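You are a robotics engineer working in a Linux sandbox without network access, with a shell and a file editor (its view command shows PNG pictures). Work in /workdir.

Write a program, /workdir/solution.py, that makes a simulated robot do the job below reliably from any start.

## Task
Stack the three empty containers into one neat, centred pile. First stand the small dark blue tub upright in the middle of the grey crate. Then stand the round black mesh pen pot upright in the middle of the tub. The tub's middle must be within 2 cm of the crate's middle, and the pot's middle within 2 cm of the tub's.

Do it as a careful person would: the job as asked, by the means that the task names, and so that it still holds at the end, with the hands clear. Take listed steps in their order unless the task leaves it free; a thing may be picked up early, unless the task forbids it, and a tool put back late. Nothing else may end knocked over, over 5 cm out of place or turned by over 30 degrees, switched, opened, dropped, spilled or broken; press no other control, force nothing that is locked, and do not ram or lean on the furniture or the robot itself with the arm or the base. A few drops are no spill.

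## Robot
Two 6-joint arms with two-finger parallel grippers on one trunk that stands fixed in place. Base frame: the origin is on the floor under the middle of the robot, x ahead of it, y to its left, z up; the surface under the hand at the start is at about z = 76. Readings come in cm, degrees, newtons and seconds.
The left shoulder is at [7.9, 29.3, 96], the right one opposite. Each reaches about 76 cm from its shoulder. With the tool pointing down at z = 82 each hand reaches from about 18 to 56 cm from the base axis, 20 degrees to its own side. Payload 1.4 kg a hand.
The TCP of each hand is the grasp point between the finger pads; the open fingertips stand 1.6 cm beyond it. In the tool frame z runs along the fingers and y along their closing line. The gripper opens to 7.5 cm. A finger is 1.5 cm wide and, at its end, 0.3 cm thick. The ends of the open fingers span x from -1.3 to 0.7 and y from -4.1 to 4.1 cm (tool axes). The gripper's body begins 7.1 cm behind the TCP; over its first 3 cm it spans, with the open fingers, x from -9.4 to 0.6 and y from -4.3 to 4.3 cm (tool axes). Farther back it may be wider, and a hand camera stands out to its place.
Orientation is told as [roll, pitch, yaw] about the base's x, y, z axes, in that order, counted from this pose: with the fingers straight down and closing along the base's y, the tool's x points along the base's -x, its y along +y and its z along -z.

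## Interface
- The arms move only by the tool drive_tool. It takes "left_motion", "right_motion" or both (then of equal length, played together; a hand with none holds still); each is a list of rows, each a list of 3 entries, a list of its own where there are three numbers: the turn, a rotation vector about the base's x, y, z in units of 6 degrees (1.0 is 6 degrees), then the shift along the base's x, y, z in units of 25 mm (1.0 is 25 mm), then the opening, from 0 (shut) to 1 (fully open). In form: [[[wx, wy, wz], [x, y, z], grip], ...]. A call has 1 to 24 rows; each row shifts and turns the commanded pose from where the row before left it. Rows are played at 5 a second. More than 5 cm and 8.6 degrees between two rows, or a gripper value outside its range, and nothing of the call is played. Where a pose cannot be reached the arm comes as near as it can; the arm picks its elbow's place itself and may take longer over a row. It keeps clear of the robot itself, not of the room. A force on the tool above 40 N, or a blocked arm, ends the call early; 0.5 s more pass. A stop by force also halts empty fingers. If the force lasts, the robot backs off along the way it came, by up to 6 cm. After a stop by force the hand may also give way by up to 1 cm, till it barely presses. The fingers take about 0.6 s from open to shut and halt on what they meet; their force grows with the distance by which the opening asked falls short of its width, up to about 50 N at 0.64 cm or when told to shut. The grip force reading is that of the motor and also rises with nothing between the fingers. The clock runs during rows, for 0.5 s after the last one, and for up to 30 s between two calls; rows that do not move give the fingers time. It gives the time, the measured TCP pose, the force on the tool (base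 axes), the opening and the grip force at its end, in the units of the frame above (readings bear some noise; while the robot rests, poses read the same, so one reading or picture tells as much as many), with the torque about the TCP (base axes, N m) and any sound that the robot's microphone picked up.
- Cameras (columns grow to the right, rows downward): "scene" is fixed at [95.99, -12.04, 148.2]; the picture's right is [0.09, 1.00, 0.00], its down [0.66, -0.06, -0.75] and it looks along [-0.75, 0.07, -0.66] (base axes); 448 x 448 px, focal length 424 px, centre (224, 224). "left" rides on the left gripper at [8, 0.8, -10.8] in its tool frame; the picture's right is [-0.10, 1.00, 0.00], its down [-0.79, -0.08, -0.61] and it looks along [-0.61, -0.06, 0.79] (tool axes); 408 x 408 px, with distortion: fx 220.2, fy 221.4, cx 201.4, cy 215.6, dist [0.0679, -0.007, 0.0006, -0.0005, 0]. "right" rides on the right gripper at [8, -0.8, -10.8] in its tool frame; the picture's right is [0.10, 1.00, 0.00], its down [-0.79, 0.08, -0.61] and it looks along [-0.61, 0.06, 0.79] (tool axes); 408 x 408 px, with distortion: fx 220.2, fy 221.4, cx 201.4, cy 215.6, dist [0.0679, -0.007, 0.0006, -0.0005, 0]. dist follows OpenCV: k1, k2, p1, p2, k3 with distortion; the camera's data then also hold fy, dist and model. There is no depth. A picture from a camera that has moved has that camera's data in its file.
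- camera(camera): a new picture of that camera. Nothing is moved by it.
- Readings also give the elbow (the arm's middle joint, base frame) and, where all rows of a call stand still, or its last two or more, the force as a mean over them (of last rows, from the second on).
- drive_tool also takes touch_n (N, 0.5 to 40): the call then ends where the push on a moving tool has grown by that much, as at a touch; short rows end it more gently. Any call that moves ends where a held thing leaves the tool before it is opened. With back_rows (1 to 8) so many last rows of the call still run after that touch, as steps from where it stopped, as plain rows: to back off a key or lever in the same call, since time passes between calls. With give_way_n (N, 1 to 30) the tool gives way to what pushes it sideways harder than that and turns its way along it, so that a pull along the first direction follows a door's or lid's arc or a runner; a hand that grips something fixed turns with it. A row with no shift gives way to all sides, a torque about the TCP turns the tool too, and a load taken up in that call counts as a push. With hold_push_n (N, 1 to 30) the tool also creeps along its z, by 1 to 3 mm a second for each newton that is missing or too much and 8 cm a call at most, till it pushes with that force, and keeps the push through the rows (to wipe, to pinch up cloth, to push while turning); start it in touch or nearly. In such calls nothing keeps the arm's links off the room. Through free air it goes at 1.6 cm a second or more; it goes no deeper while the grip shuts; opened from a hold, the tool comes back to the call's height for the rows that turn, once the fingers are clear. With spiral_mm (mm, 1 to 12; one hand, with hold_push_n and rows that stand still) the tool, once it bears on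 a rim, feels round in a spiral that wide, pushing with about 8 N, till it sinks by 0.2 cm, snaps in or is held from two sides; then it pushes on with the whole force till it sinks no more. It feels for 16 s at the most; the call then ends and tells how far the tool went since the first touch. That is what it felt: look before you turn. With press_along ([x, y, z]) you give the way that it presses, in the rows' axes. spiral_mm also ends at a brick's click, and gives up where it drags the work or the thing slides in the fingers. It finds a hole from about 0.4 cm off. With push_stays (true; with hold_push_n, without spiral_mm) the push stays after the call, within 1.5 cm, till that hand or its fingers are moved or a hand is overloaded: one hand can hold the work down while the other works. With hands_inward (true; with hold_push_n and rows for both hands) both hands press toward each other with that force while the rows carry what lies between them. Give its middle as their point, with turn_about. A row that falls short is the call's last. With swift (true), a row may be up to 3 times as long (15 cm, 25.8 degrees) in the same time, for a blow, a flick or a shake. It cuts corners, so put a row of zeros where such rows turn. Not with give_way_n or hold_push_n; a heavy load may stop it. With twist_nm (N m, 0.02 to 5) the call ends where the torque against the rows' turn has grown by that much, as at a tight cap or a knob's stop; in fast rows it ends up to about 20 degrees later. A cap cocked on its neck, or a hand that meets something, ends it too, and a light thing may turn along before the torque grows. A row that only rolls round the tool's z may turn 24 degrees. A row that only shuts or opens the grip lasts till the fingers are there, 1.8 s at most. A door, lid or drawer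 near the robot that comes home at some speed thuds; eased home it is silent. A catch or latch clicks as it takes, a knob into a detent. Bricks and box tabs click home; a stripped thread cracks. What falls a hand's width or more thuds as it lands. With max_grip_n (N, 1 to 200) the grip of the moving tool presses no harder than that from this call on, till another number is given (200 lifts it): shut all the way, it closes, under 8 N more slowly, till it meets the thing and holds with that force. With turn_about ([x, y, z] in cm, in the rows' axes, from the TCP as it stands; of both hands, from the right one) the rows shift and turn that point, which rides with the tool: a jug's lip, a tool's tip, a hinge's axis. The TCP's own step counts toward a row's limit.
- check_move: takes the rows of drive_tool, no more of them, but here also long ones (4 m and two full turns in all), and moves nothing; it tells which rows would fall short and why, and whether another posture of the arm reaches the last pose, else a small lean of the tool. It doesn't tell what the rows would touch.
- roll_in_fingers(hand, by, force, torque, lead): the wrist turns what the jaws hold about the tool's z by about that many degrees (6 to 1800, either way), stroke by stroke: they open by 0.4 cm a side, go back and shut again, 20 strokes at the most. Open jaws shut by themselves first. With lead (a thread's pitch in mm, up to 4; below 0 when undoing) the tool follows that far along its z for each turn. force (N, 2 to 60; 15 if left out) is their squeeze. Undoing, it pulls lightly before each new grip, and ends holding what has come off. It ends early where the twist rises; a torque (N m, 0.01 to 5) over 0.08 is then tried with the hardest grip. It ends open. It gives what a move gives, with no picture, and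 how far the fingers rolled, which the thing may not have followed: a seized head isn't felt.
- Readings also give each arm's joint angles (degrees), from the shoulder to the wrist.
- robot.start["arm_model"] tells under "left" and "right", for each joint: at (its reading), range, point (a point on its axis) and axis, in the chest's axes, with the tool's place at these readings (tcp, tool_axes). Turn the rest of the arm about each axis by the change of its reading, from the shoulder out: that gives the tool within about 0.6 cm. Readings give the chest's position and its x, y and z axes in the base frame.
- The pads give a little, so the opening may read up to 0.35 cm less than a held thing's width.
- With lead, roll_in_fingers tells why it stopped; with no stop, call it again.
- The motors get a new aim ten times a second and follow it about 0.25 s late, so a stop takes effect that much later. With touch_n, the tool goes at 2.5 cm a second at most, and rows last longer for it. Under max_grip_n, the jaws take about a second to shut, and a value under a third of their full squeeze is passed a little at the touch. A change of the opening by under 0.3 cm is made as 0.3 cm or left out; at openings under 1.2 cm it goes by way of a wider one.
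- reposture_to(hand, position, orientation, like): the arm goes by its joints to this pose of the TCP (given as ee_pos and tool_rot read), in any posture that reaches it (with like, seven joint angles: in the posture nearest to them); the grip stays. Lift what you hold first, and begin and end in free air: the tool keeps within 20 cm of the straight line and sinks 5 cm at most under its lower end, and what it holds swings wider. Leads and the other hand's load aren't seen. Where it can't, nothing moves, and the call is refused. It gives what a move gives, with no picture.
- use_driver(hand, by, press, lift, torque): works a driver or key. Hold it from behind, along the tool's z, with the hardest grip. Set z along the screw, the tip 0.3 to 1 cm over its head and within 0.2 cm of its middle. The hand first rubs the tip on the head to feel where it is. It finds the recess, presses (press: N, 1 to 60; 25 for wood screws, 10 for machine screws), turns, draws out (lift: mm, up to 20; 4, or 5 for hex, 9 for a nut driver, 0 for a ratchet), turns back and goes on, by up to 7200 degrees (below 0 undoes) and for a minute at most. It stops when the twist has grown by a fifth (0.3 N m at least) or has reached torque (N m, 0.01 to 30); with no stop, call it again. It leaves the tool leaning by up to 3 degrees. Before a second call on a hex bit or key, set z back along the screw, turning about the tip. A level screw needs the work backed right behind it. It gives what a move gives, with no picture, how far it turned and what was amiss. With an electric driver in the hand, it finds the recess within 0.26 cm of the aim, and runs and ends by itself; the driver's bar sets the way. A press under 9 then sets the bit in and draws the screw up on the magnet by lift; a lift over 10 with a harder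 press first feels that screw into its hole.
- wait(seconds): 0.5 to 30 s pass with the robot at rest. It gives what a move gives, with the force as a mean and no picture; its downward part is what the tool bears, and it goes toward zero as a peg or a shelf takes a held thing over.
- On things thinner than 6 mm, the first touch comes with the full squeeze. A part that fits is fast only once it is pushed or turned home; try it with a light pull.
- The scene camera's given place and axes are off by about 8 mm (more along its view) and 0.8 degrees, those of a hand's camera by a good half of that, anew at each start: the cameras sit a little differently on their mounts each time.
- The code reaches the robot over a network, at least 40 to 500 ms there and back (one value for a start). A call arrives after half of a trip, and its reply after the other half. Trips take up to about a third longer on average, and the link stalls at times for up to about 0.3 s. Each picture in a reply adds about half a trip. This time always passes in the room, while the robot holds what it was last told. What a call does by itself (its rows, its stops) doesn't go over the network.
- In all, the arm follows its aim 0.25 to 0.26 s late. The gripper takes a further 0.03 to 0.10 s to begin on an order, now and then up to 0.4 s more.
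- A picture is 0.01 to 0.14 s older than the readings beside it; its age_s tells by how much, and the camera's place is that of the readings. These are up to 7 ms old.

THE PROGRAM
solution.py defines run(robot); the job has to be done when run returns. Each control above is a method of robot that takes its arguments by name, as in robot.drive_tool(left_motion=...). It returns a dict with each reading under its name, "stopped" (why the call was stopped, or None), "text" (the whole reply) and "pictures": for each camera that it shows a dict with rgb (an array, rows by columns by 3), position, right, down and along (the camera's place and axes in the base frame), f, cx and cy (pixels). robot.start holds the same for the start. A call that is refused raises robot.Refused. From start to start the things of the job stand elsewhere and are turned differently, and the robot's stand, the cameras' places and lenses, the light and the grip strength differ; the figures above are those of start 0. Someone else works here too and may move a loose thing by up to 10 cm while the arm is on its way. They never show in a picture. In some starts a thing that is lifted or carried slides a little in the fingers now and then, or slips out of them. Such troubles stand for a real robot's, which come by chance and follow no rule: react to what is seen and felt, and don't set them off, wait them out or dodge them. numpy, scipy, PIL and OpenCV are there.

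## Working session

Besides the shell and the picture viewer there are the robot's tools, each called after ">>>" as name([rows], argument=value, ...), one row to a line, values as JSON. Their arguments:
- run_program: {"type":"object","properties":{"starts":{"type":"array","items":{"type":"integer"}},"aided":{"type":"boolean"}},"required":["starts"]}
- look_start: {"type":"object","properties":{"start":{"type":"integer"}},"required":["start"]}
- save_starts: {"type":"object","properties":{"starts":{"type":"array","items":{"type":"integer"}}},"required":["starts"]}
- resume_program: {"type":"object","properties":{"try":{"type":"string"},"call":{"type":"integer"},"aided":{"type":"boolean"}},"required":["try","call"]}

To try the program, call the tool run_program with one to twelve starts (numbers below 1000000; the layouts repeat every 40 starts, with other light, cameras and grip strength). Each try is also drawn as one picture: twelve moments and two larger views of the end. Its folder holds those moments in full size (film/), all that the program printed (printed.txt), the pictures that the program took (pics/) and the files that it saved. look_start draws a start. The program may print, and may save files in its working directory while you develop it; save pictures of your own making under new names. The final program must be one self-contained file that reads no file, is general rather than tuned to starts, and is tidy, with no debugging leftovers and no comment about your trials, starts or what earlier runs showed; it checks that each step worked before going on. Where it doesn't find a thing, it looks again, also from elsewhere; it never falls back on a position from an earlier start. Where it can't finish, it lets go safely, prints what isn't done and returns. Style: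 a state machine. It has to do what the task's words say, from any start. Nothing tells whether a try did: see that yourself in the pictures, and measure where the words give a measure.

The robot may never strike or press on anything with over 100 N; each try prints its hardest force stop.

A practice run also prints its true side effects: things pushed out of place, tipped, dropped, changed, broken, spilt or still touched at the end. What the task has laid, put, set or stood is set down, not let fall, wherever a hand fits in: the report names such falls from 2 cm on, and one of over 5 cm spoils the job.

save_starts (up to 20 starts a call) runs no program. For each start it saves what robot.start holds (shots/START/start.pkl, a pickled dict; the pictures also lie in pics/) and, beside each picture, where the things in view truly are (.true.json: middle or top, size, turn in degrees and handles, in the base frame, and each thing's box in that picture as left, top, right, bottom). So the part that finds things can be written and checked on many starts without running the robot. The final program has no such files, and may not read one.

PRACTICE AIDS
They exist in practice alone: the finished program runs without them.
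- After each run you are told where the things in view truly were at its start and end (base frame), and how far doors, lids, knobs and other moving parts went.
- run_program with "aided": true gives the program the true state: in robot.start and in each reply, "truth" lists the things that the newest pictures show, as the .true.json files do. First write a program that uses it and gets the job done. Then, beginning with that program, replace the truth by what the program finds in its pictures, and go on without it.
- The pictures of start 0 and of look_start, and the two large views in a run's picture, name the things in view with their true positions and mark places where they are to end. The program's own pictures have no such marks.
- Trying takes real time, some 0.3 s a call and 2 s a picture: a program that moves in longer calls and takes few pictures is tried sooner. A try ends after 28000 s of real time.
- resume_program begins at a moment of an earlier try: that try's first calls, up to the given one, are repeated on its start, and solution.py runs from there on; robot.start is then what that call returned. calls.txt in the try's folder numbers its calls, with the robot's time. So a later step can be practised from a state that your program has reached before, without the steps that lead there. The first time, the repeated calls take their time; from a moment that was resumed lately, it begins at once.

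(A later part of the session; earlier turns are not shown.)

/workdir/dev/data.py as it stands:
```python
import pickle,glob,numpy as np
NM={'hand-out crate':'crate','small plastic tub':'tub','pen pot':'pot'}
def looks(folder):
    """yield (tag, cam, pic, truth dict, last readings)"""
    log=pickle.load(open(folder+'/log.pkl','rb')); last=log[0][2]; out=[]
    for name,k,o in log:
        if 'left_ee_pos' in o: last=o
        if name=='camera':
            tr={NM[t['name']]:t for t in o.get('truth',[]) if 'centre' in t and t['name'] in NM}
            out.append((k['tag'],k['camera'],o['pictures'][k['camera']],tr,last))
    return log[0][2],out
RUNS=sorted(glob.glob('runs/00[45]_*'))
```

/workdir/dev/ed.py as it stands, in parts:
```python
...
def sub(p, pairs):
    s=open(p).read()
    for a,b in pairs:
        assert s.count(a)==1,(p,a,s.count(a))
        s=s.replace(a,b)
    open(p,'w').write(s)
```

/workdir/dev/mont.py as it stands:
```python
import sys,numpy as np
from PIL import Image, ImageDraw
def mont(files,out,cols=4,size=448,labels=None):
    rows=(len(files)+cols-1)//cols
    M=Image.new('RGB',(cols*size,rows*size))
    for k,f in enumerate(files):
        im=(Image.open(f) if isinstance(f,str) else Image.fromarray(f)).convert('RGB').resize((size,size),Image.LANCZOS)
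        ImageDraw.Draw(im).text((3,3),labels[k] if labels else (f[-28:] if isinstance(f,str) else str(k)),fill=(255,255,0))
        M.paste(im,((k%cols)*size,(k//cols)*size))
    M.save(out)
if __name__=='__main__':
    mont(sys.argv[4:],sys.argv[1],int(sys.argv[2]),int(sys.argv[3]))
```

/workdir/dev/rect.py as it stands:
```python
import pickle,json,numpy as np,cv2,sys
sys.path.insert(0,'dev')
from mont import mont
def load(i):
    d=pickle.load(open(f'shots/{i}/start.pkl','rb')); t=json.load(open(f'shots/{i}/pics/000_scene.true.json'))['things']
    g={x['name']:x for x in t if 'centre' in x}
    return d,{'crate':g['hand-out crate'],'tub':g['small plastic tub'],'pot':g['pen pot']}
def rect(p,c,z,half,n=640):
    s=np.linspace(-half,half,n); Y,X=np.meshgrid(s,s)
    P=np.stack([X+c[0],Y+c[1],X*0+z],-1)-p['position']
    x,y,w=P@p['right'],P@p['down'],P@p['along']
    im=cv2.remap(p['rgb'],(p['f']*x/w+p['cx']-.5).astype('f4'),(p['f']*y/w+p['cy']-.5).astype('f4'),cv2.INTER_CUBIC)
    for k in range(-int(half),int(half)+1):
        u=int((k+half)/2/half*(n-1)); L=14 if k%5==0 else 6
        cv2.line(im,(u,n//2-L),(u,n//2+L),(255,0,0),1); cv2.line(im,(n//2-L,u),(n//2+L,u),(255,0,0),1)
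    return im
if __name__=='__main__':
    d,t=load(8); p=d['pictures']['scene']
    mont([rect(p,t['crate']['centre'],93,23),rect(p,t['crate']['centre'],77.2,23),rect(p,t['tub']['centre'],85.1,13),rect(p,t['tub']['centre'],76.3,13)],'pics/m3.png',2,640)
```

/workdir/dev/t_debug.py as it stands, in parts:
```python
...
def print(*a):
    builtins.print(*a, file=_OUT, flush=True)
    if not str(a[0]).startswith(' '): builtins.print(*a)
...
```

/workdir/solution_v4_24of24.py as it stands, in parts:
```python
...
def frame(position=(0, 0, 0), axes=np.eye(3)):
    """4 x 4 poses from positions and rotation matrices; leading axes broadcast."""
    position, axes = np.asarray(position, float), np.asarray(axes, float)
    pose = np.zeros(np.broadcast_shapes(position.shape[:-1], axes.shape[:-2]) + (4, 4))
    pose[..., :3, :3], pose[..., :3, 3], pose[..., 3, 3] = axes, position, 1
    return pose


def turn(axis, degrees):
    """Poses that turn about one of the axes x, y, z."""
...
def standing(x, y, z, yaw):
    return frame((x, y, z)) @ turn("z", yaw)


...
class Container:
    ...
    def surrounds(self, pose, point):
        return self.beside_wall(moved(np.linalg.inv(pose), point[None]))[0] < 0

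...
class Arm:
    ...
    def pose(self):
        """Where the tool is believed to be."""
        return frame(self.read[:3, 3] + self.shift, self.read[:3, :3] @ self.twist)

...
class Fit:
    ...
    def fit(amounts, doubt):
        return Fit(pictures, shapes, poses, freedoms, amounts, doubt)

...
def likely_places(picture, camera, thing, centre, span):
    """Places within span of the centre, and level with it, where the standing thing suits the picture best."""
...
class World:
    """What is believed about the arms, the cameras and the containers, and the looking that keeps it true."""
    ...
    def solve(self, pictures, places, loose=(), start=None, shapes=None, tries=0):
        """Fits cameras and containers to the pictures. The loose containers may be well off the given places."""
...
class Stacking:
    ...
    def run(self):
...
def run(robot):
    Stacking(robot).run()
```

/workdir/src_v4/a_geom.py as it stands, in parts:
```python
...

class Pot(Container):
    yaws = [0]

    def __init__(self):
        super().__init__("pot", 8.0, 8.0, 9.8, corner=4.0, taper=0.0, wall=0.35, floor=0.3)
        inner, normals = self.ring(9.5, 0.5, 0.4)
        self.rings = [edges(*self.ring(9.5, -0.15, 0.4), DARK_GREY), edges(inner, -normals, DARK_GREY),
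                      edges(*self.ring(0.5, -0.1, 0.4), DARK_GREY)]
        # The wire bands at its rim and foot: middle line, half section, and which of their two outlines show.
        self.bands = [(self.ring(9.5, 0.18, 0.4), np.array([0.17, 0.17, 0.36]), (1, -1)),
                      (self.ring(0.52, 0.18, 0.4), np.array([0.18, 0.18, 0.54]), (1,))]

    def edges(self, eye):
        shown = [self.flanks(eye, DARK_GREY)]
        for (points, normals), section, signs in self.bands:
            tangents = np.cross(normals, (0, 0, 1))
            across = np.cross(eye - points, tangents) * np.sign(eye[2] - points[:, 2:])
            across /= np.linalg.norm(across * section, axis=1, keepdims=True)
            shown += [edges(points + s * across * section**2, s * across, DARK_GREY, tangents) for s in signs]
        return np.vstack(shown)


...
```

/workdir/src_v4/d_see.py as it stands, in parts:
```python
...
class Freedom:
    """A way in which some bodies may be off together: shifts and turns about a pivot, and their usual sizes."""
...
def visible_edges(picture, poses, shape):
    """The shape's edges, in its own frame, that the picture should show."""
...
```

```bash
cd /workdir && cp solution_v4_24of24.py solution.py; for s in 1008 1015 1017 1019; do echo "--- $s"; grep -E '^  look|^ ==' runs/022_start$s/dbg.txt | tail -13 | grep look | sed -E 's/ c\[[^]]*\](e\[[^]]*\])?//; s/miss\[\]//' | cut -c1-260; done
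```

```text
--- 1008
  look20 []  t[53.6, -7.2, 81.8]e[1.5, -0.1, 0.0] p[43.6, -36.9, 83.2]e[1.5, -0.2, -0.1]tilt5/6 h[1.2, -0.2, 0.0][0.4, -0.3, 1.1] sc0.77/327 st0.84/89 sp0.85/131 rc0.57/18 rp0.64/138 2.0s hold[-0.2, 0.1, 0.1, -3.7, -0.7, 1.7]
  look21 ['t']  t[53.5, -7.2, 81.8]e[1.4, -0.1, 0.0] p[53.1, -9.4, 95.7]e[1.6, -0.0, 0.0]tilt7/7 h[1.5, -0.1, 0.0][-0.1, -0.3, 2.6] sc0.75/307 st0.65/89 sp0.56/122 rc0.61/81 rt0.62/100 rp0.70/136 4.8s hold[-0.1, 0.0, 0.1, -4.5, -2.5, 1.9]
  look22 []  t[53.4, -7.2, 81.8]e[1.3, -0.1, 0.0] p[53.0, -7.6, 85.8]e[1.2, -0.2, 0.0]tilt1/1 h[1.1, -0.1, -0.0][0.5, -1.4, 2.7] sc0.75/295 st0.76/69 sp0.30/70 rc0.82/22 rt0.75/96 rp0.58/133 2.0s hold[-0.0, 0.0, 0.1, -4.9, -2.7, 2.0]
  look23 []  t[53.5, -7.2, 81.8]e[1.4, -0.1, 0.0] p[53.6, -7.2, 83.5]e[1.2, -0.3, 0.1]tilt1/0 h[1.1, -0.1, -0.0][0.7, -1.0, 2.7] sc0.75/302 st0.78/62 sp0.27/57 rc0.63/14 rt0.82/55 rp0.59/133 2.1s hold[0.0, -0.1, 0.3, -5.3, -4.2, 2.1]
  look24 ['c', 't', 'p']  t[53.2, -7.2, 81.8]e[1.1, -0.1, 0.0] p[54.3, -6.9, 82.4]e[1.7, -0.1, 0.0] h[0.8, 0.0, -0.0][0.7, -1.6, 2.5] sc0.77/327 st0.75/91 sp0.76/132 rc0.73/286 rt0.65/186 rp0.52/178 5.7s 
  look25 ['c', 't', 'p']  t[52.9, -7.2, 81.8]e[0.8, -0.1, 0.0] p[52.9, -7.0, 82.4]e[0.3, -0.2, 0.0] h[0.7, -0.3, 0.6][0.1, -1.2, 2.6] sc0.76/327 st0.40/130 sp0.65/145 lc0.75/100 lt0.77/80 lp0.58/113 rc0.67/208 rt0.76/101 rp0.53/153 13.0s 
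--- 1015
  look21 []  t[47.7, -7.2, 81.8]e[0.4, 0.2, 0.0] p[38.4, -36.5, 83.6]e[0.4, 0.1, -0.1]tilt4/5 h[0.5, 0.5, -0.4][-0.3, 4.4, -3.4] sc0.73/367 st0.74/153 sp0.84/105 rc0.40/24 rp0.58/140 2.0s hold[-0.2, 0.0, 0.1, -3.4, -2.0, 0.9]
  look22 ['t']  t[47.7, -7.2, 81.8]e[0.4, 0.2, 0.0] p[47.5, -10.2, 95.7]e[0.4, 0.1, 0.0]tilt3/3 h[0.3, -0.4, -0.4][0.9, 3.7, -2.7] sc0.72/337 st0.60/153 sp0.64/124 rc0.72/146 rt0.57/151 rp0.68/135 5.5s hold[-0.3, -0.0, 0.1, -3.5, -0.8, 0.9]
  look23 []  t[47.7, -7.2, 81.8]e[0.4, 0.2, 0.0] p[47.5, -7.8, 85.8]e[0.2, -0.2, 0.2]tilt2/1 h[0.2, -0.5, -0.4][1.7, 3.5, -2.8] sc0.73/346 st0.68/124 sp0.51/93 rc0.84/50 rt0.67/127 rp0.57/135 2.3s hold[-0.1, -0.2, -0.1, -3.1, -2.4, 0.7]
  look24 []  t[47.6, -7.2, 81.8]e[0.3, 0.2, 0.0] p[47.8, -7.0, 83.6]e[0.3, -0.1, 0.2]tilt1/2 h[0.2, -0.5, -0.3][1.4, 3.1, -2.9] sc0.73/348 st0.68/122 sp0.50/79 rc0.84/48 rt0.73/116 rp0.52/131 2.5s hold[-0.2, -0.2, -0.1, -3.3, -3.4, 0.8]
  look25 ['c', 't', 'p']  t[47.6, -7.1, 81.8]e[0.3, 0.2, 0.0] p[48.3, -6.7, 82.4]e[0.4, 0.0, 0.0] h[0.2, -0.6, -0.3][1.7, 3.4, -3.3] sc0.73/367 st0.70/153 sp0.63/159 rc0.62/251 rt0.61/185 rp0.42/192 5.9s 
  look26 ['c', 't', 'p']  t[47.5, -7.3, 81.8]e[0.2, -0.0, 0.0] p[47.6, -6.9, 82.4]e[-0.3, -0.2, 0.0] h[-0.4, -0.2, 0.0][1.2, 3.6, -2.8] sc0.72/368 st0.65/153 sp0.61/162 lc0.75/84 lt0.70/57 lp0.72/65 rc0.60/214 rt0.65/136 rp0.53/159 12.8s 
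--- 1017
  look14 []  t[47.3, 2.9, 81.8]e[0.5, -0.1, 0.0] p[37.6, -26.8, 83.6]e[0.3, -0.2, -0.1]tilt5/6 h[0.1, -0.1, -0.4][0.1, 2.8, 0.1] sc0.76/356 st0.77/144 sp0.83/112 rc0.43/19 rp0.63/137 2.1s hold[-0.2, 0.1, -0.2, -5.2, -1.1, 1.8]
  look15 ['t']  t[47.3, 2.9, 81.8]e[0.5, -0.1, 0.0] p[46.9, -0.7, 95.4]e[0.4, -0.2, -0.1]tilt5/5 h[0.5, -0.9, -0.7][0.6, 2.7, 0.8] sc0.76/329 st0.65/141 sp0.61/119 rc0.67/114 rt0.54/167 rp0.71/135 6.5s hold[-0.2, 0.0, -0.2, -5.4, -0.8, 1.8]
  look16 []  t[47.3, 2.9, 81.8]e[0.5, -0.1, 0.0] p[46.9, 2.1, 85.9]e[0.3, -0.4, 0.1]tilt2/0 h[0.5, -1.0, -0.6][0.8, 2.1, 0.6] sc0.76/333 st0.71/117 sp0.47/70 rc0.78/56 rt0.63/125 rp0.57/131 2.5s hold[0.0, -0.1, -0.3, -5.6, -2.0, 1.7]
  look17 []  t[47.3, 2.9, 81.8]e[0.5, -0.1, 0.0] p[46.9, 2.9, 82.7]e[0.4, -0.3, 0.1]tilt1/3 h[0.4, -1.0, -0.6][0.9, 2.3, 0.5] sc0.76/338 st0.73/112 sp0.62/57 rc0.78/42 rt0.64/108 rp0.53/121 1.9s hold[-0.0, -0.1, -0.2, -5.8, -2.4, 1.7]
  look18 []  t[47.3, 2.9, 81.8]e[0.5, -0.1, 0.0] p[47.0, 2.8, 83.6]e[0.4, -0.5, 0.2]tilt1/3 h[0.3, -0.9, -0.6][0.8, 2.4, 0.4] sc0.76/337 st0.74/114 sp0.62/62 rc0.76/45 rt0.66/111 rp0.50/130 2.6s hold[0.0, -0.2, -0.2, -6.0, -2.1, 1.6]
  look19 ['c', 't', 'p']  t[47.2, 3.0, 81.8]e[0.4, -0.0, 0.0] p[47.1, 3.4, 82.4]e[-0.1, -0.2, 0.0] h[0.2, -0.6, -0.4][1.6, 2.5, 0.8] sc0.76/356 st0.75/144 sp0.61/168 rc0.70/325 rt0.55/203 rp0.46/178 7.6s 
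  look20 ['c', 't', 'p']  t[47.1, 2.9, 81.8]e[0.3, -0.1, 0.0] p[46.9, 3.2, 82.4]e[-0.3, -0.4, 0.0] h[-0.3, -0.4, 0.4][0.1, 2.6, 0.8] sc0.75/356 st0.61/144 sp0.62/168 lc0.68/185 lt0.58/133 lp0.57/157 rc0.58/124 rt0.73/99 rp0.51/156 12.7s 
--- 1019
  look21 []  t[47.4, -12.4, 81.8]e[0.5, -0.2, 0.0] p[37.6, -42.0, 83.4]e[0.4, -0.3, -0.0]tilt4/6 h[0.8, 0.8, -0.6][-4.0, 3.6, -1.6] sc0.77/333 st0.84/90 sp0.84/119 rc0.62/21 rp0.58/136 1.9s hold[0.0, 0.2, 0.2, -3.3, -1.2, 0.7]
  look22 ['t']  t[47.4, -12.3, 81.8]e[0.5, -0.1, 0.0] p[46.8, -16.2, 95.8]e[0.4, -0.3, -0.0]tilt3/3 h[0.3, -0.9, -0.8][-1.9, 5.2, -1.6] sc0.77/312 st0.63/95 sp0.68/113 rc0.76/147 rt0.55/155 rp0.68/134 4.2s hold[0.1, 0.0, 0.3, -4.4, -0.8, 1.0]
  look23 []  t[47.4, -12.3, 81.8]e[0.5, -0.1, 0.0] p[47.5, -12.8, 85.7]e[0.4, -0.3, 0.1]tilt1/1 h[0.2, -1.2, -0.8][-1.4, 5.1, -1.9] sc0.77/306 st0.61/87 sp0.41/78 rc0.83/44 rt0.77/111 rp0.64/134 1.4s hold[0.0, 0.0, 0.2, -4.1, -1.0, 0.9]
  look24 []  t[47.4, -12.3, 81.8]e[0.5, -0.1, 0.0] p[47.4, -12.4, 83.7]e[0.3, -0.2, 0.1]tilt1/1 h[0.3, -1.2, -0.7][-1.3, 4.9, -2.0] sc0.77/307 st0.59/83 sp0.43/70 rc0.82/40 rt0.81/105 rp0.64/135 2.2s hold[0.0, -0.0, 0.2, -3.9, -1.2, 0.8]
  look25 ['c', 't', 'p']  t[47.3, -12.3, 81.8]e[0.4, -0.1, 0.0] p[47.6, -12.1, 82.4]e[0.4, -0.1, 0.0] h[0.4, -1.0, -0.9][-0.5, 5.7, -2.1] sc0.78/333 st0.64/112 sp0.80/145 rc0.69/222 rt0.72/185 rp0.56/186 5.6s 
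  look26 ['c', 't', 'p']  t[47.0, -12.4, 81.8]e[0.1, -0.2, 0.0] p[47.5, -12.2, 82.4]e[0.3, -0.2, 0.0] h[-0.2, -0.1, -0.5][-0.8, 5.2, -2.0] sc0.76/332 st0.49/131 sp0.82/143 lc0.68/103 lt0.76/45 lp0.36/34 rc0.61/255 rt0.72/140 rp0.71/162 15.4s 
```

```bash
cd /workdir && cat dev/lib.py; echo ------; cat dev/e7.py; echo ------; cat dev/e8.py; ls runs/0{13,14,15,16,22}_*/log.pkl | wc -l; df -h . | tail -1
```

```text
import sys,os,time,pickle,glob; sys.path.insert(0,'dev')
exec(''.join(open(f).read() for f in sorted(glob.glob('src/*.py'))))
from mont import mont
from rect import load
from data import looks,RUNS
np.set_printoptions(precision=2,suppress=True,floatmode='fixed',linewidth=200)
cv2.setNumThreads(1)
def tilt_of(pose): return np.degrees(np.arccos(np.clip(pose[..., 2, 2], -1, 1)))
TH={'crate':CRATE,'tub':TUB,'pot':POT}
def tpose(th,t): return standing(*t['centre'][:2],t['centre'][2]-th.height/2,t['yaw'])
IDS=[i for i in range(200) if os.path.exists(f'shots/{i}/start.pkl')]
def draw(rgb,pic,fit,k=2,gamma=.6):
    im=cv2.resize((255*(rgb/255.)**gamma).astype('u1'),None,fx=k,fy=k,interpolation=cv2.INTER_CUBIC)
    cs,_=cv2.findContours(cv2.resize(pic.covered,None,fx=k,fy=k),cv2.RETR_LIST,cv2.CHAIN_APPROX_SIMPLE); cv2.drawContours(im,cs,-1,(255,0,255),1)
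    for (p,sh),rows in fit.rows.items():
        if p is not pic or not len(rows): continue
        uv=pic.pixels(fit.poses[pic.camera],moved(fit.poses[sh],rows[:,:3]))
        for a,b in zip(uv,fit.support[pic,sh]): cv2.circle(im,tuple((np.clip((a+.5)*k*4-2,-9999,9999)).astype(int).tolist()),int(2.5*k),(0,255,0) if b>.5 else (255,255,0) if b>.25 else (255,0,0),-1,cv2.LINE_AA,2)
    return im
def sup(fit): return ' '.join(f'{c.camera[0]}:{getattr(s,"name","f")[0]} {v.mean():.2f}/{len(v)}' for (c,s),v in fit.support.items())
------
from lib import *
from e4 import Fake
st=pickle.load(open('shots/0/start.pkl','rb'))
def desc(t,w):
    g=t.grip; return f'{t.arm.side[0]} merit {t.merit:.2f} margin {t.margin:.2f} grip {g[:3,3].round(1).tolist()} tilt {180-tilt_of(g):.0f} yaw {yaw_of(t.spot):.0f}'
for x in (42,47,52,57):
  for y in (-12,-7,-2,3,8):
    J=Stacking(Fake(st)); w=J.world; w.missing=set()
    for a in w.arms.values(): a.read=parking(a)
    w.places={CRATE:standing(x,y,76,90),TUB:standing(x-3,y+31,76,0),POT:standing(x-9,y-30,76,0)}
    w.bare_table=lambda *a:True
    spots=[(standing(0,0,CRATE.floor,yaw),c) for yaw,c in {0:0,90:.4,180:0,270:.4}.items()]
    t0=time.time(); t=plan_transfer(w,TUB,CRATE,spots); s=f'{x} {y:3d} {desc(t,w)} {time.time()-t0:.1f}s'
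    if t.merit<1.7:
        place=w.places[TUB]; best=None
        for spot,cost in table_spots(w,TUB,place):
            f=plan_transfer(w,TUB,None,[(spot,0)]); w.places[TUB]=spot; u=plan_transfer(w,TUB,CRATE,spots); w.places[TUB]=place
            m=min(f.merit,u.merit)-cost
            if best is None or m>best[0]: best=(m,spot[:2,3]-place[:2,3],desc(u,w))
        s+=f'\n        via {best}'
    print(s)
------
from lib import *
from e4 import Fake
st=pickle.load(open('shots/0/start.pkl','rb'))
def desc(t,w):
    g=t.grip; d=tool_coords(w.places[TUB]@t.spot@g); p=tool_coords(w.places[POT]@g); return f'{t.arm.side[0]} merit {t.merit:.2f} margin {t.margin:.2f} depth {9.8-g[2,3]:.1f} tilt {180-tilt_of(g):.0f} pick {p[5]:.0f} drop {(d[:2]-w.places[TUB][:2,3]).round(1).tolist()} {d[5]:.0f}'
for x in (42,47,52,57):
  for y in (-12,-7,-2,3,8):
   for yaw in (90,0):
    J=Stacking(Fake(st)); w=J.world; w.missing=set()
    for a in w.arms.values(): a.read=parking(a)
    w.places={CRATE:standing(x,y,76,90),TUB:standing(x,y,77.2,yaw),POT:standing(x-9,y-30,76,0)}
    w.bare_table=lambda *a:True
    spots=[(standing(0,0,TUB.floor,a),0) for a in range(0,360,15)]
    t0=time.time(); t=plan_transfer(w,POT,TUB,spots); s=f'{x} {y:3d} {yaw:2d} {desc(t,w)} {time.time()-t0:.1f}s'
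    print(s)
52
/dev/vda        252G  8.5G   73G  11% /
```

```bash
cd /workdir && export OMP_NUM_THREADS=1 OPENBLAS_NUM_THREADS=1 && cat > dev/e12.py <<'EOF'
from lib import *
class End(Exception): pass
class Replay:
    class Refused(Exception): pass
    def __init__(s,log): s.log=log; s.i=0; s.start=log[0][2]
    def __getattr__(s,n):
        def f(**k):
            s.i+=1
            if s.i>=len(s.log) or s.log[s.i][0]!=n: raise End(s.i)
            return s.log[s.i][2]
        return f
def top(fit,sh): return max([v.mean() for (p,o),v in fit.support.items() if o is sh and len(v)>=25],default=0)
look=World.look; rng=np.random.default_rng(1)
def look2(w,arms,seek=()):
    arms=list(arms); ok=look(w,arms,seek)
    if w.held and w.held[1] is POT:
        arm,th,hold=w.held; z=(arm.pose@hold)[2,3]; out=[]
        for k in range(8):
            a=rng.uniform(0,6.28); d=rng.uniform(2.5,5)
            w.held=arm,th,(hold@frame((d*np.cos(a),d*np.sin(a),0)) if k%2 else turn('y',rng.choice([-1,1])*rng.uniform(40,70))@hold)
            f=w.solve(w.pictures,w.places,tries=0); e=np.linalg.norm(f.poses[POT][:3,3]-w.fit.poses[POT][:3,3])
            if e>1.5: out.append(top(f,POT))
        w.held=arm,th,hold
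        print('HELD',RUN,f'z{z:.0f} right {top(w.fit,POT):.2f} wrong',*[f'{v:.2f}' for v in sorted(out)[::-1]],flush=True)
    elif POT in w.places and w.places[POT][2,3]>77 and POT in seek:
        out=[]
        for k in range(8):
            pl=w.places[TUB]@standing(rng.choice([-1,1])*rng.uniform(3,6),rng.uniform(-1,1),TUB.floor,0)
            f=w.solve(w.pictures,{**w.places,POT:pl},[],None,[POT]); e=np.linalg.norm(f.poses[POT][:3,3]-w.places[POT][:3,3])
            if e>1.5: out.append(top(f,POT))
        print('FREE',RUN,f'n{len(arms)} right {top(w.fit,POT):.2f} wrong',*[f'{v:.2f}' for v in sorted(out)[::-1]],flush=True)
    return ok
World.look=look2
for RUN in sys.argv[1:]:
    try: run(Replay(pickle.load(open(f'runs/{RUN}/log.pkl','rb'))))
    except End as e: print('diverged',RUN,e)
EOF
(python dev/e12.py $(ls runs | grep -E '^022_|^016_' | awk 'NR%2==1' | head -5) > /tmp/a.txt 2>&1 &
python dev/e12.py $(ls runs | grep -E '^022_|^016_' | awk 'NR%2==0' | tail -5) > /tmp/b.txt 2>&1; wait); cat /tmp/a.txt /tmp/b.txt | grep -v Done | cut -c1-75
```

```text
HELD 016_start147 z79 right 0.66 wrong 0.39 0.36 0.33 0.31 0.26 0.23 0.23 0
HELD 016_start147 z90 right 0.74 wrong 0.31 0.30 0.30 0.29 0.26 0.25 0.24 0
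HELD 016_start147 z80 right 0.56 wrong 0.28 0.27 0.25 0.24 0.21 0.21 0.20 0
HELD 016_start147 z79 right 0.50 wrong 0.30 0.28 0.28 0.26 0.24 0.20 0.20 0
FREE 016_start147 n1 right 0.56 wrong 0.24 0.23 0.21 0.21 0.21 0.21 0.17 0.
FREE 016_start147 n2 right 0.56 wrong 0.32 0.25 0.24 0.24 0.21 0.21 0.20 0.
HELD 016_start149 z79 right 0.83 wrong 0.41 0.40 0.38 0.29 0.26 0.26 0.26 0
HELD 016_start149 z90 right 0.77 wrong 0.37 0.34 0.30 0.29 0.28 0.25 0.22 0
HELD 016_start149 z81 right 0.64 wrong 0.34 0.33 0.30 0.30 0.27 0.26 0.24 0
HELD 016_start149 z79 right 0.65 wrong 0.42 0.40 0.33 0.32 0.32 0.24 0.23 0
FREE 016_start149 n1 right 0.76 wrong 0.22 0.21 0.21 0.20 0.20 0.18 0.16 0.
FREE 016_start149 n2 right 0.76 wrong 0.31 0.31 0.30 0.30 0.29 0.29 0.26 0.
HELD 016_start151 z79 right 0.76 wrong 0.36 0.31 0.31 0.28 0.27 0.25 0.25 0
HELD 016_start151 z91 right 0.67 wrong 0.30 0.30 0.28 0.26 0.26 0.24 0.17 0
HELD 016_start151 z81 right 0.49 wrong 0.35 0.30 0.29 0.26 0.24 0.20 0.20 0
HELD 016_start151 z79 right 0.52 wrong 0.30 0.28 0.25 0.22 0.21 0.21 0.19 0
FREE 016_start151 n1 right 0.59 wrong 0.18 0.18 0.18 0.17 0.17 0.17 0.14 0.
FREE 016_start151 n2 right 0.68 wrong 0.31 0.28 0.28 0.27 0.24 0.23 0.17 0.
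HELD 016_start153 z79 right 0.74 wrong 0.32 0.31 0.31 0.30 0.30 0.27 0.26 0
HELD 016_start153 z91 right 0.76 wrong 0.32 0.31 0.30 0.29 0.26 0.26 0.23 0
HELD 016_start153 z81 right 0.64 wrong 0.30 0.29 0.27 0.25 0.25 0.24 0.24 0
HELD 016_start153 z79 right 0.64 wrong 0.31 0.29 0.26 0.23 0.22 0.22 0.21 0
FREE 016_start153 n1 right 0.67 wrong 0.24 0.23 0.23 0.21 0.18 0.18 0.17 0.
FREE 016_start153 n2 right 0.70 wrong 0.34 0.32 0.28 0.22 0.22 0.21 0.21 0.
HELD 016_start155 z79 right 0.73 wrong 0.27 0.27 0.26 0.24 0.24 0.24 0.23 0
HELD 016_start155 z91 right 0.69 wrong 0.29 0.29 0.29 0.29 0.28 0.26 0.25 0
HELD 016_start155 z81 right 0.72 wrong 0.32 0.28 0.25 0.24 0.24 0.23 0.22 0
HELD 016_start155 z79 right 0.67 wrong 0.35 0.31 0.31 0.31 0.30 0.29 0.28 0
FREE 016_start155 n1 right 0.56 wrong 0.26 0.20 0.19 0.19 0.18 0.17 0.14 0.
FREE 016_start155 n2 right 0.59 wrong 0.23 0.21 0.18 0.18 0.15 0.15 0.15 0.
HELD 016_start154 z79 right 0.85 wrong 0.43 0.39 0.34 0.29 0.26 0.25 0.22 0
HELD 016_start154 z90 right 0.70 wrong 0.41 0.35 0.30 0.30 0.29 0.28 0.25 0
HELD 016_start154 z81 right 0.54 wrong 0.31 0.30 0.29 0.28 0.27 0.27 0.26 0
HELD 016_start154 z78 right 0.59 wrong 0.32 0.32 0.31 0.26 0.26 0.21 0.21 0
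FREE 016_start154 n1 right 0.65 wrong 0.26 0.25 0.23 0.22 0.20 0.20 0.19 0.
FREE 016_start154 n2 right 0.72 wrong 0.32 0.26 0.23 0.22 0.22 0.21 0.21 0.
HELD 016_start156 z79 right 0.83 wrong 0.39 0.39 0.31 0.31 0.27 0.25 0.25 0
HELD 016_start156 z90 right 0.72 wrong 0.36 0.33 0.31 0.30 0.30 0.27 0.27 0
HELD 016_start156 z80 right 0.66 wrong 0.32 0.32 0.31 0.26 0.25 0.25 0.22 0
HELD 016_start156 z79 right 0.65 wrong 0.27 0.27 0.24 0.23 0.23 0.22 0.21 0
HELD 016_start156 z79 right 0.59 wrong 0.30 0.29 0.24 0.23 0.21 0.17 0.17 0
HELD 016_start156 z79 right 0.63 wrong 0.24 0.23 0.23 0.22 0.22 0.20 0.20 0
FREE 016_start156 n1 right 0.66 wrong 0.24 0.21 0.20 0.19 0.19 0.19 0.15 0.
FREE 016_start156 n2 right 0.72 wrong 0.67 0.45 0.45 0.40 0.36 0.26 0.25 0.
HELD 016_start158 z78 right 0.70 wrong 0.33 0.31 0.30 0.27 0.27 0.27 0.27 0
HELD 016_start158 z91 right 0.72 wrong 0.33 0.33 0.31 0.31 0.31 0.30 0.29 0
HELD 016_start158 z81 right 0.60 wrong 0.38 0.29 0.24 0.24 0.23 0.23 0.21 0
HELD 016_start158 z79 right 0.53 wrong 0.29 0.29 0.28 0.28 0.26 0.25 0.21 0
FREE 016_start158 n1 right 0.62 wrong 0.24 0.18 0.17 0.16 0.16 0.13 0.13 0.
FREE 016_start158 n2 right 0.65 wrong 0.27 0.25 0.25 0.24 0.24 0.23 0.19 0.
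HELD 022_start1015 z79 right 0.84 wrong 0.50 0.46 0.35 0.35 0.31 0.31 0.21 
HELD 022_start1015 z91 right 0.68 wrong 0.36 0.36 0.29 0.28 0.26 0.22 0.21 
HELD 022_start1015 z81 right 0.57 wrong 0.31 0.29 0.27 0.25 0.25 0.25 0.24 
HELD 022_start1015 z79 right 0.52 wrong 0.41 0.29 0.27 0.27 0.24 0.23 0.13 
FREE 022_start1015 n1 right 0.63 wrong 0.21 0.20 0.19 0.19 0.18 0.18 0.17 0
FREE 022_start1015 n2 right 0.72 wrong 0.26 0.24 0.24 0.23 0.20 0.20 0.18 0
HELD 022_start1019 z79 right 0.84 wrong 0.44 0.43 0.37 0.35 0.33 0.26 0.24 
HELD 022_start1019 z91 right 0.68 wrong 0.46 0.35 0.34 0.32 0.31 0.30 0.29 
HELD 022_start1019 z81 right 0.64 wrong 0.36 0.30 0.30 0.28 0.25 0.24 0.23 
HELD 022_start1019 z79 right 0.64 wrong 0.36 0.34 0.30 0.29 0.28 0.27 0.23 
FREE 022_start1019 n1 right 0.80 wrong 0.30 0.29 0.28 0.24 0.21 0.19 0.18 0
FREE 022_start1019 n2 right 0.82 wrong 0.32 0.28 0.28 0.27 0.26 0.26 0.23 0
```

```bash
cd /workdir && export OMP_NUM_THREADS=1 OPENBLAS_NUM_THREADS=1 && cat > dev/e13.py <<'EOF'
src=open('dev/e12.py').read().split('look=World.look')[0]; exec(src)
look=World.look
def look2(w,arms,seek=()):
    arms=list(arms); ok=look(w,arms,seek)
    if not w.held and TUB in w.places and CRATE in seek and POT in w.places and w.places[POT][2,3]<77:
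        keep=w.places.pop(POT); out=[]
        for pic in w.pictures:
            for pl in likely_places(pic,w.fit.poses[pic.camera],POT,w.places[TUB][:3,3]+(0,0,TUB.floor),TUB.half[0]):
                if TUB.surrounds(w.places[TUB],pl[:3,3]):
                    f=w.solve(w.pictures,{**w.places,POT:pl},[POT],None,[POT])
                    if TUB.surrounds(w.places[TUB],f.poses[POT][:3,3]): out.append(top(f,POT))
        w.places[POT]=keep
        print(RUN[4:],f'tubz{w.places[TUB][2,3]:.0f}',*[f'{v:.2f}' for v in sorted(out)[::-1][:3]],end=' | ',flush=True)
        if w.places[TUB][2,3]>77: raise End
    return ok
World.look=look2
for RUN in sys.argv[1:]:
    try: run(Replay(pickle.load(open(f'runs/{RUN}/log.pkl','rb'))))
    except End as e: print()
EOF
(python dev/e13.py $(ls runs | grep -E '^022_|^016_' | awk 'NR%2==1') > /tmp/a.txt 2>&1 &
python dev/e13.py $(ls runs | grep -E '^022_|^016_' | awk 'NR%2==0') > /tmp/b.txt 2>&1; wait); cat /tmp/a.txt /tmp/b.txt; awk 'length>130{print FILENAME": "FNR": "length}' src/*.py; cat dev/ed.py
```

```text
start147 tubz76 0.36 0.36 0.34 | start147 tubz77 0.32 0.32 0.21 | 
start149 tubz76 0.31 0.30 0.28 | start149 tubz77 0.27 0.25 | 
start151 tubz76 0.31 0.30 0.28 | start151 tubz77 0.28 0.22 0.15 | 
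start153 tubz76 0.30 0.25 0.24 | start153 tubz77 0.26 0.15 | 
start155 tubz76 0.30 0.30 0.30 | start155 tubz77 0.25 0.23 0.23 | 
start157 tubz76 0.30 0.30 0.29 | start157 tubz77 0.32 0.28 0.21 | 
start1008 tubz76 0.32 0.30 0.29 | start1008 tubz77 0.31 0.28 0.25 | 
start1017 tubz76 0.26 0.17 0.17 | start1017 tubz77 0.25 0.21 0.17 | 
start148 tubz76 0.30 0.29 0.22 | start148 tubz77 0.34 0.34 0.30 | 
start150 tubz76 0.27 0.27 0.27 | carry: the left arm stopped in row 7 (left hand): the held thing left the tool; the commanded pose is now the measured one
start150 tubz77 0.24 0.21 | 
start152 tubz76 0.29 0.27 0.26 | start152 tubz77 0.32 0.27 0.23 | 
start154 tubz76 0.29 0.23 0.20 | start154 tubz77 0.25 0.24 0.20 | 
start156 tubz76 0.30 0.29 0.22 | start156 tubz77 0.26 | 
start158 tubz76 0.30 0.20 0.18 | start158 tubz77 0.27 0.24 0.24 | 
start1015 tubz76 0.30 0.27 0.25 | start1015 tubz77 0.24 0.23 0.22 | 
start1019 tubz76 0.33 0.30 0.30 | start1019 tubz77 0.32 0.30 0.30 | 
src/c_plan.py: 78: 131
src/c_plan.py: 80: 140
src/d_see.py: 125: 133
src/e_world.py: 74: 132
src/f_job.py: 288: 133
import os; os.chdir('/workdir')
def sub(p, pairs):
    s=open(p).read()
    for a,b in pairs:
        assert s.count(a)==1,(p,a,s.count(a))
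        s=s.replace(a,b)
    open(p,'w').write(s)
```

```bash
cd /workdir && diff -r src src_v4 && echo "src unchanged" ; cmp solution.py solution_v4_24of24.py && echo "solution.py is the clean 24/24 build"; grep -n "least_support" src/*.py; sed -n 78,81p src/c_plan.py; sed -n 125p src/d_see.py; sed -n 72,74p src/e_world.py; sed -n 288p src/f_job.py
```

```text
src unchanged
solution.py is the clean 24/24 build
src/a_geom.py:115:    least_support = 0.47  # the share of its edges that a picture must confirm
src/a_geom.py:172:    least_support = 0.38
src/d_see.py:138:        return any(other is shape and len(support) >= 25 and support.mean() > shape.least_support
        pinches += [(turn("z", facing) @ frame((-middle, 0, -depth)) @ hand, cost + 0.006 * abs(tilt - 20)) for facing in (0, 180)]
    draft = turn("x", -np.degrees(np.arctan2(thing.taper, thing.height)))
    walls = [(turn("z", bearing) @ frame((along, out - thing.wall / 2, thing.height)) @ draft, cost) for bearing, out, along, cost in spots]
    pairs = list(itertools.product(walls, pinches))
                self.rows = {(picture, shape): visible_edges(picture, self.poses, shape) for picture in pictures for shape in shapes}
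                doubt = min(0.35 + arm.travel / 25, 1)
                poses[name + " tool"] = arm.pose
                freedoms[name] = Freedom(bodies + [name + " tool"], arm.pose, 0.6 * doubt, 3 if arm.travel == np.inf else 2 * doubt)
        print(f"Done: the tub is {self.offset(TUB):.1f} cm off the crate's middle, the pot {self.offset(POT):.1f} cm off the tub's.")
```

```bash
cd /workdir && export OMP_NUM_THREADS=1 OPENBLAS_NUM_THREADS=1 && PYTHONPATH=dev python - <<'EOF'
from ed import sub
sub('src/a_geom.py',[("""class Pot(Container):
    yaws = [0]
""","""class Pot(Container):
    yaws = [0]
    least_support_in_tub = 0.41  # its dark edges show less against the dark tub
""")])
sub('src/d_see.py',[("""        return any(other is shape and len(support) >= 25 and support.mean() > shape.least_support
                   for (_, other), support in self.support.items())
""","""        in_tub = shape is POT and TUB in self.poses and TUB.surrounds(self.poses[TUB], self.poses[POT][:3, 3])
        least = POT.least_support_in_tub if in_tub else shape.least_support
        return any(other is shape and len(support) >= 25 and support.mean() > least
                   for (_, other), support in self.support.items())
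"""),
("""{(picture, shape): visible_edges(picture, self.poses, shape) for picture in pictures for shape in shapes}""",
"""{(picture, shape): visible_edges(picture, self.poses, shape)
                             for picture in pictures for shape in shapes}""")])
sub('src/c_plan.py',[("""@ hand, cost + 0.006 * abs(tilt - 20)) for facing in (0, 180)]""",
"""@ hand, cost + 0.006 * abs(tilt - 20))
                    for facing in (0, 180)]"""),
("""@ draft, cost) for bearing, out, along, cost in spots]""","""@ draft, cost)
             for bearing, out, along, cost in spots]""")])
sub('src/e_world.py',[("""                poses[name + " tool"] = arm.pose
                freedoms[name] = Freedom(bodies + [name + " tool"], arm.pose, 0.6 * doubt, 3 if arm.travel == np.inf else 2 * doubt)
""","""                twist = 3 if arm.travel == np.inf else 2 * doubt
                poses[name + " tool"] = arm.pose
                freedoms[name] = Freedom(bodies + [name + " tool"], arm.pose, 0.6 * doubt, twist)
""")])
sub('src/f_job.py',[("""off the crate's middle, the pot {self""","""off the crate's middle, "
              f"the pot {self""")])
EOF
diff -r src_v4 src; cat src/*.py > solution.py; python -m py_compile solution.py && wc -l solution.py
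cat > dev/e14.py <<'EOF'
src=open('dev/e12.py').read().split('def top')[0]; exec(src)
for RUN in sys.argv[1:]:
    r=Replay(pickle.load(open(f'runs/{RUN}/log.pkl','rb')))
    try: run(r); print(RUN,'calls',r.i,'of',len(r.log)-1)
    except End as e: print('diverged',RUN,e)
EOF
(python dev/e14.py 022_start1019 > /tmp/a.txt 2>&1 & python dev/e14.py 016_start150 > /tmp/b.txt 2>&1; wait); cat /tmp/a.txt /tmp/b.txt
```

```text
diff -r src_v4/a_geom.py src/a_geom.py
203a204
>     least_support_in_tub = 0.41  # its dark edges show less against the dark tub
diff -r src_v4/c_plan.py src/c_plan.py
78c78,79
<         pinches += [(turn("z", facing) @ frame((-middle, 0, -depth)) @ hand, cost + 0.006 * abs(tilt - 20)) for facing in (0, 180)]
---
>         pinches += [(turn("z", facing) @ frame((-middle, 0, -depth)) @ hand, cost + 0.006 * abs(tilt - 20))
>                     for facing in (0, 180)]
80c81,82
<     walls = [(turn("z", bearing) @ frame((along, out - thing.wall / 2, thing.height)) @ draft, cost) for bearing, out, along, cost in spots]
---
>     walls = [(turn("z", bearing) @ frame((along, out - thing.wall / 2, thing.height)) @ draft, cost)
>              for bearing, out, along, cost in spots]
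diff -r src_v4/d_see.py src/d_see.py
125c125,126
<                 self.rows = {(picture, shape): visible_edges(picture, self.poses, shape) for picture in pictures for shape in shapes}
---
>                 self.rows = {(picture, shape): visible_edges(picture, self.poses, shape)
>                              for picture in pictures for shape in shapes}
138c139,141
<         return any(other is shape and len(support) >= 25 and support.mean() > shape.least_support
---
>         in_tub = shape is POT and TUB in self.poses and TUB.surrounds(self.poses[TUB], self.poses[POT][:3, 3])
>         least = POT.least_support_in_tub if in_tub else shape.least_support
>         return any(other is shape and len(support) >= 25 and support.mean() > least
diff -r src_v4/e_world.py src/e_world.py
72a73
>                 twist = 3 if arm.travel == np.inf else 2 * doubt
74c75
<                 freedoms[name] = Freedom(bodies + [name + " tool"], arm.pose, 0.6 * doubt, 3 if arm.travel == np.inf else 2 * doubt)
---
>                 freedoms[name] = Freedom(bodies + [name + " tool"], arm.pose, 0.6 * doubt, twist)
diff -r src_v4/f_job.py src/f_job.py
288c288,289
<         print(f"Done: the tub is {self.offset(TUB):.1f} cm off the crate's middle, the pot {self.offset(POT):.1f} cm off the tub's.")
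---
>         print(f"Done: the tub is {self.offset(TUB):.1f} cm off the crate's middle, "
>               f"the pot {self.offset(POT):.1f} cm off the tub's.")
1233 solution.py
Done: the tub is 0.2 cm off the crate's middle, the pot 0.5 cm off the tub's.
022_start1019 calls 113 of 113
carry: the left arm stopped in row 7 (left hand): the held thing left the tool; the commanded pose is now the measured one
Done: the tub is 0.2 cm off the crate's middle, the pot 0.6 cm off the tub's.
016_start150 calls 106 of 106
```

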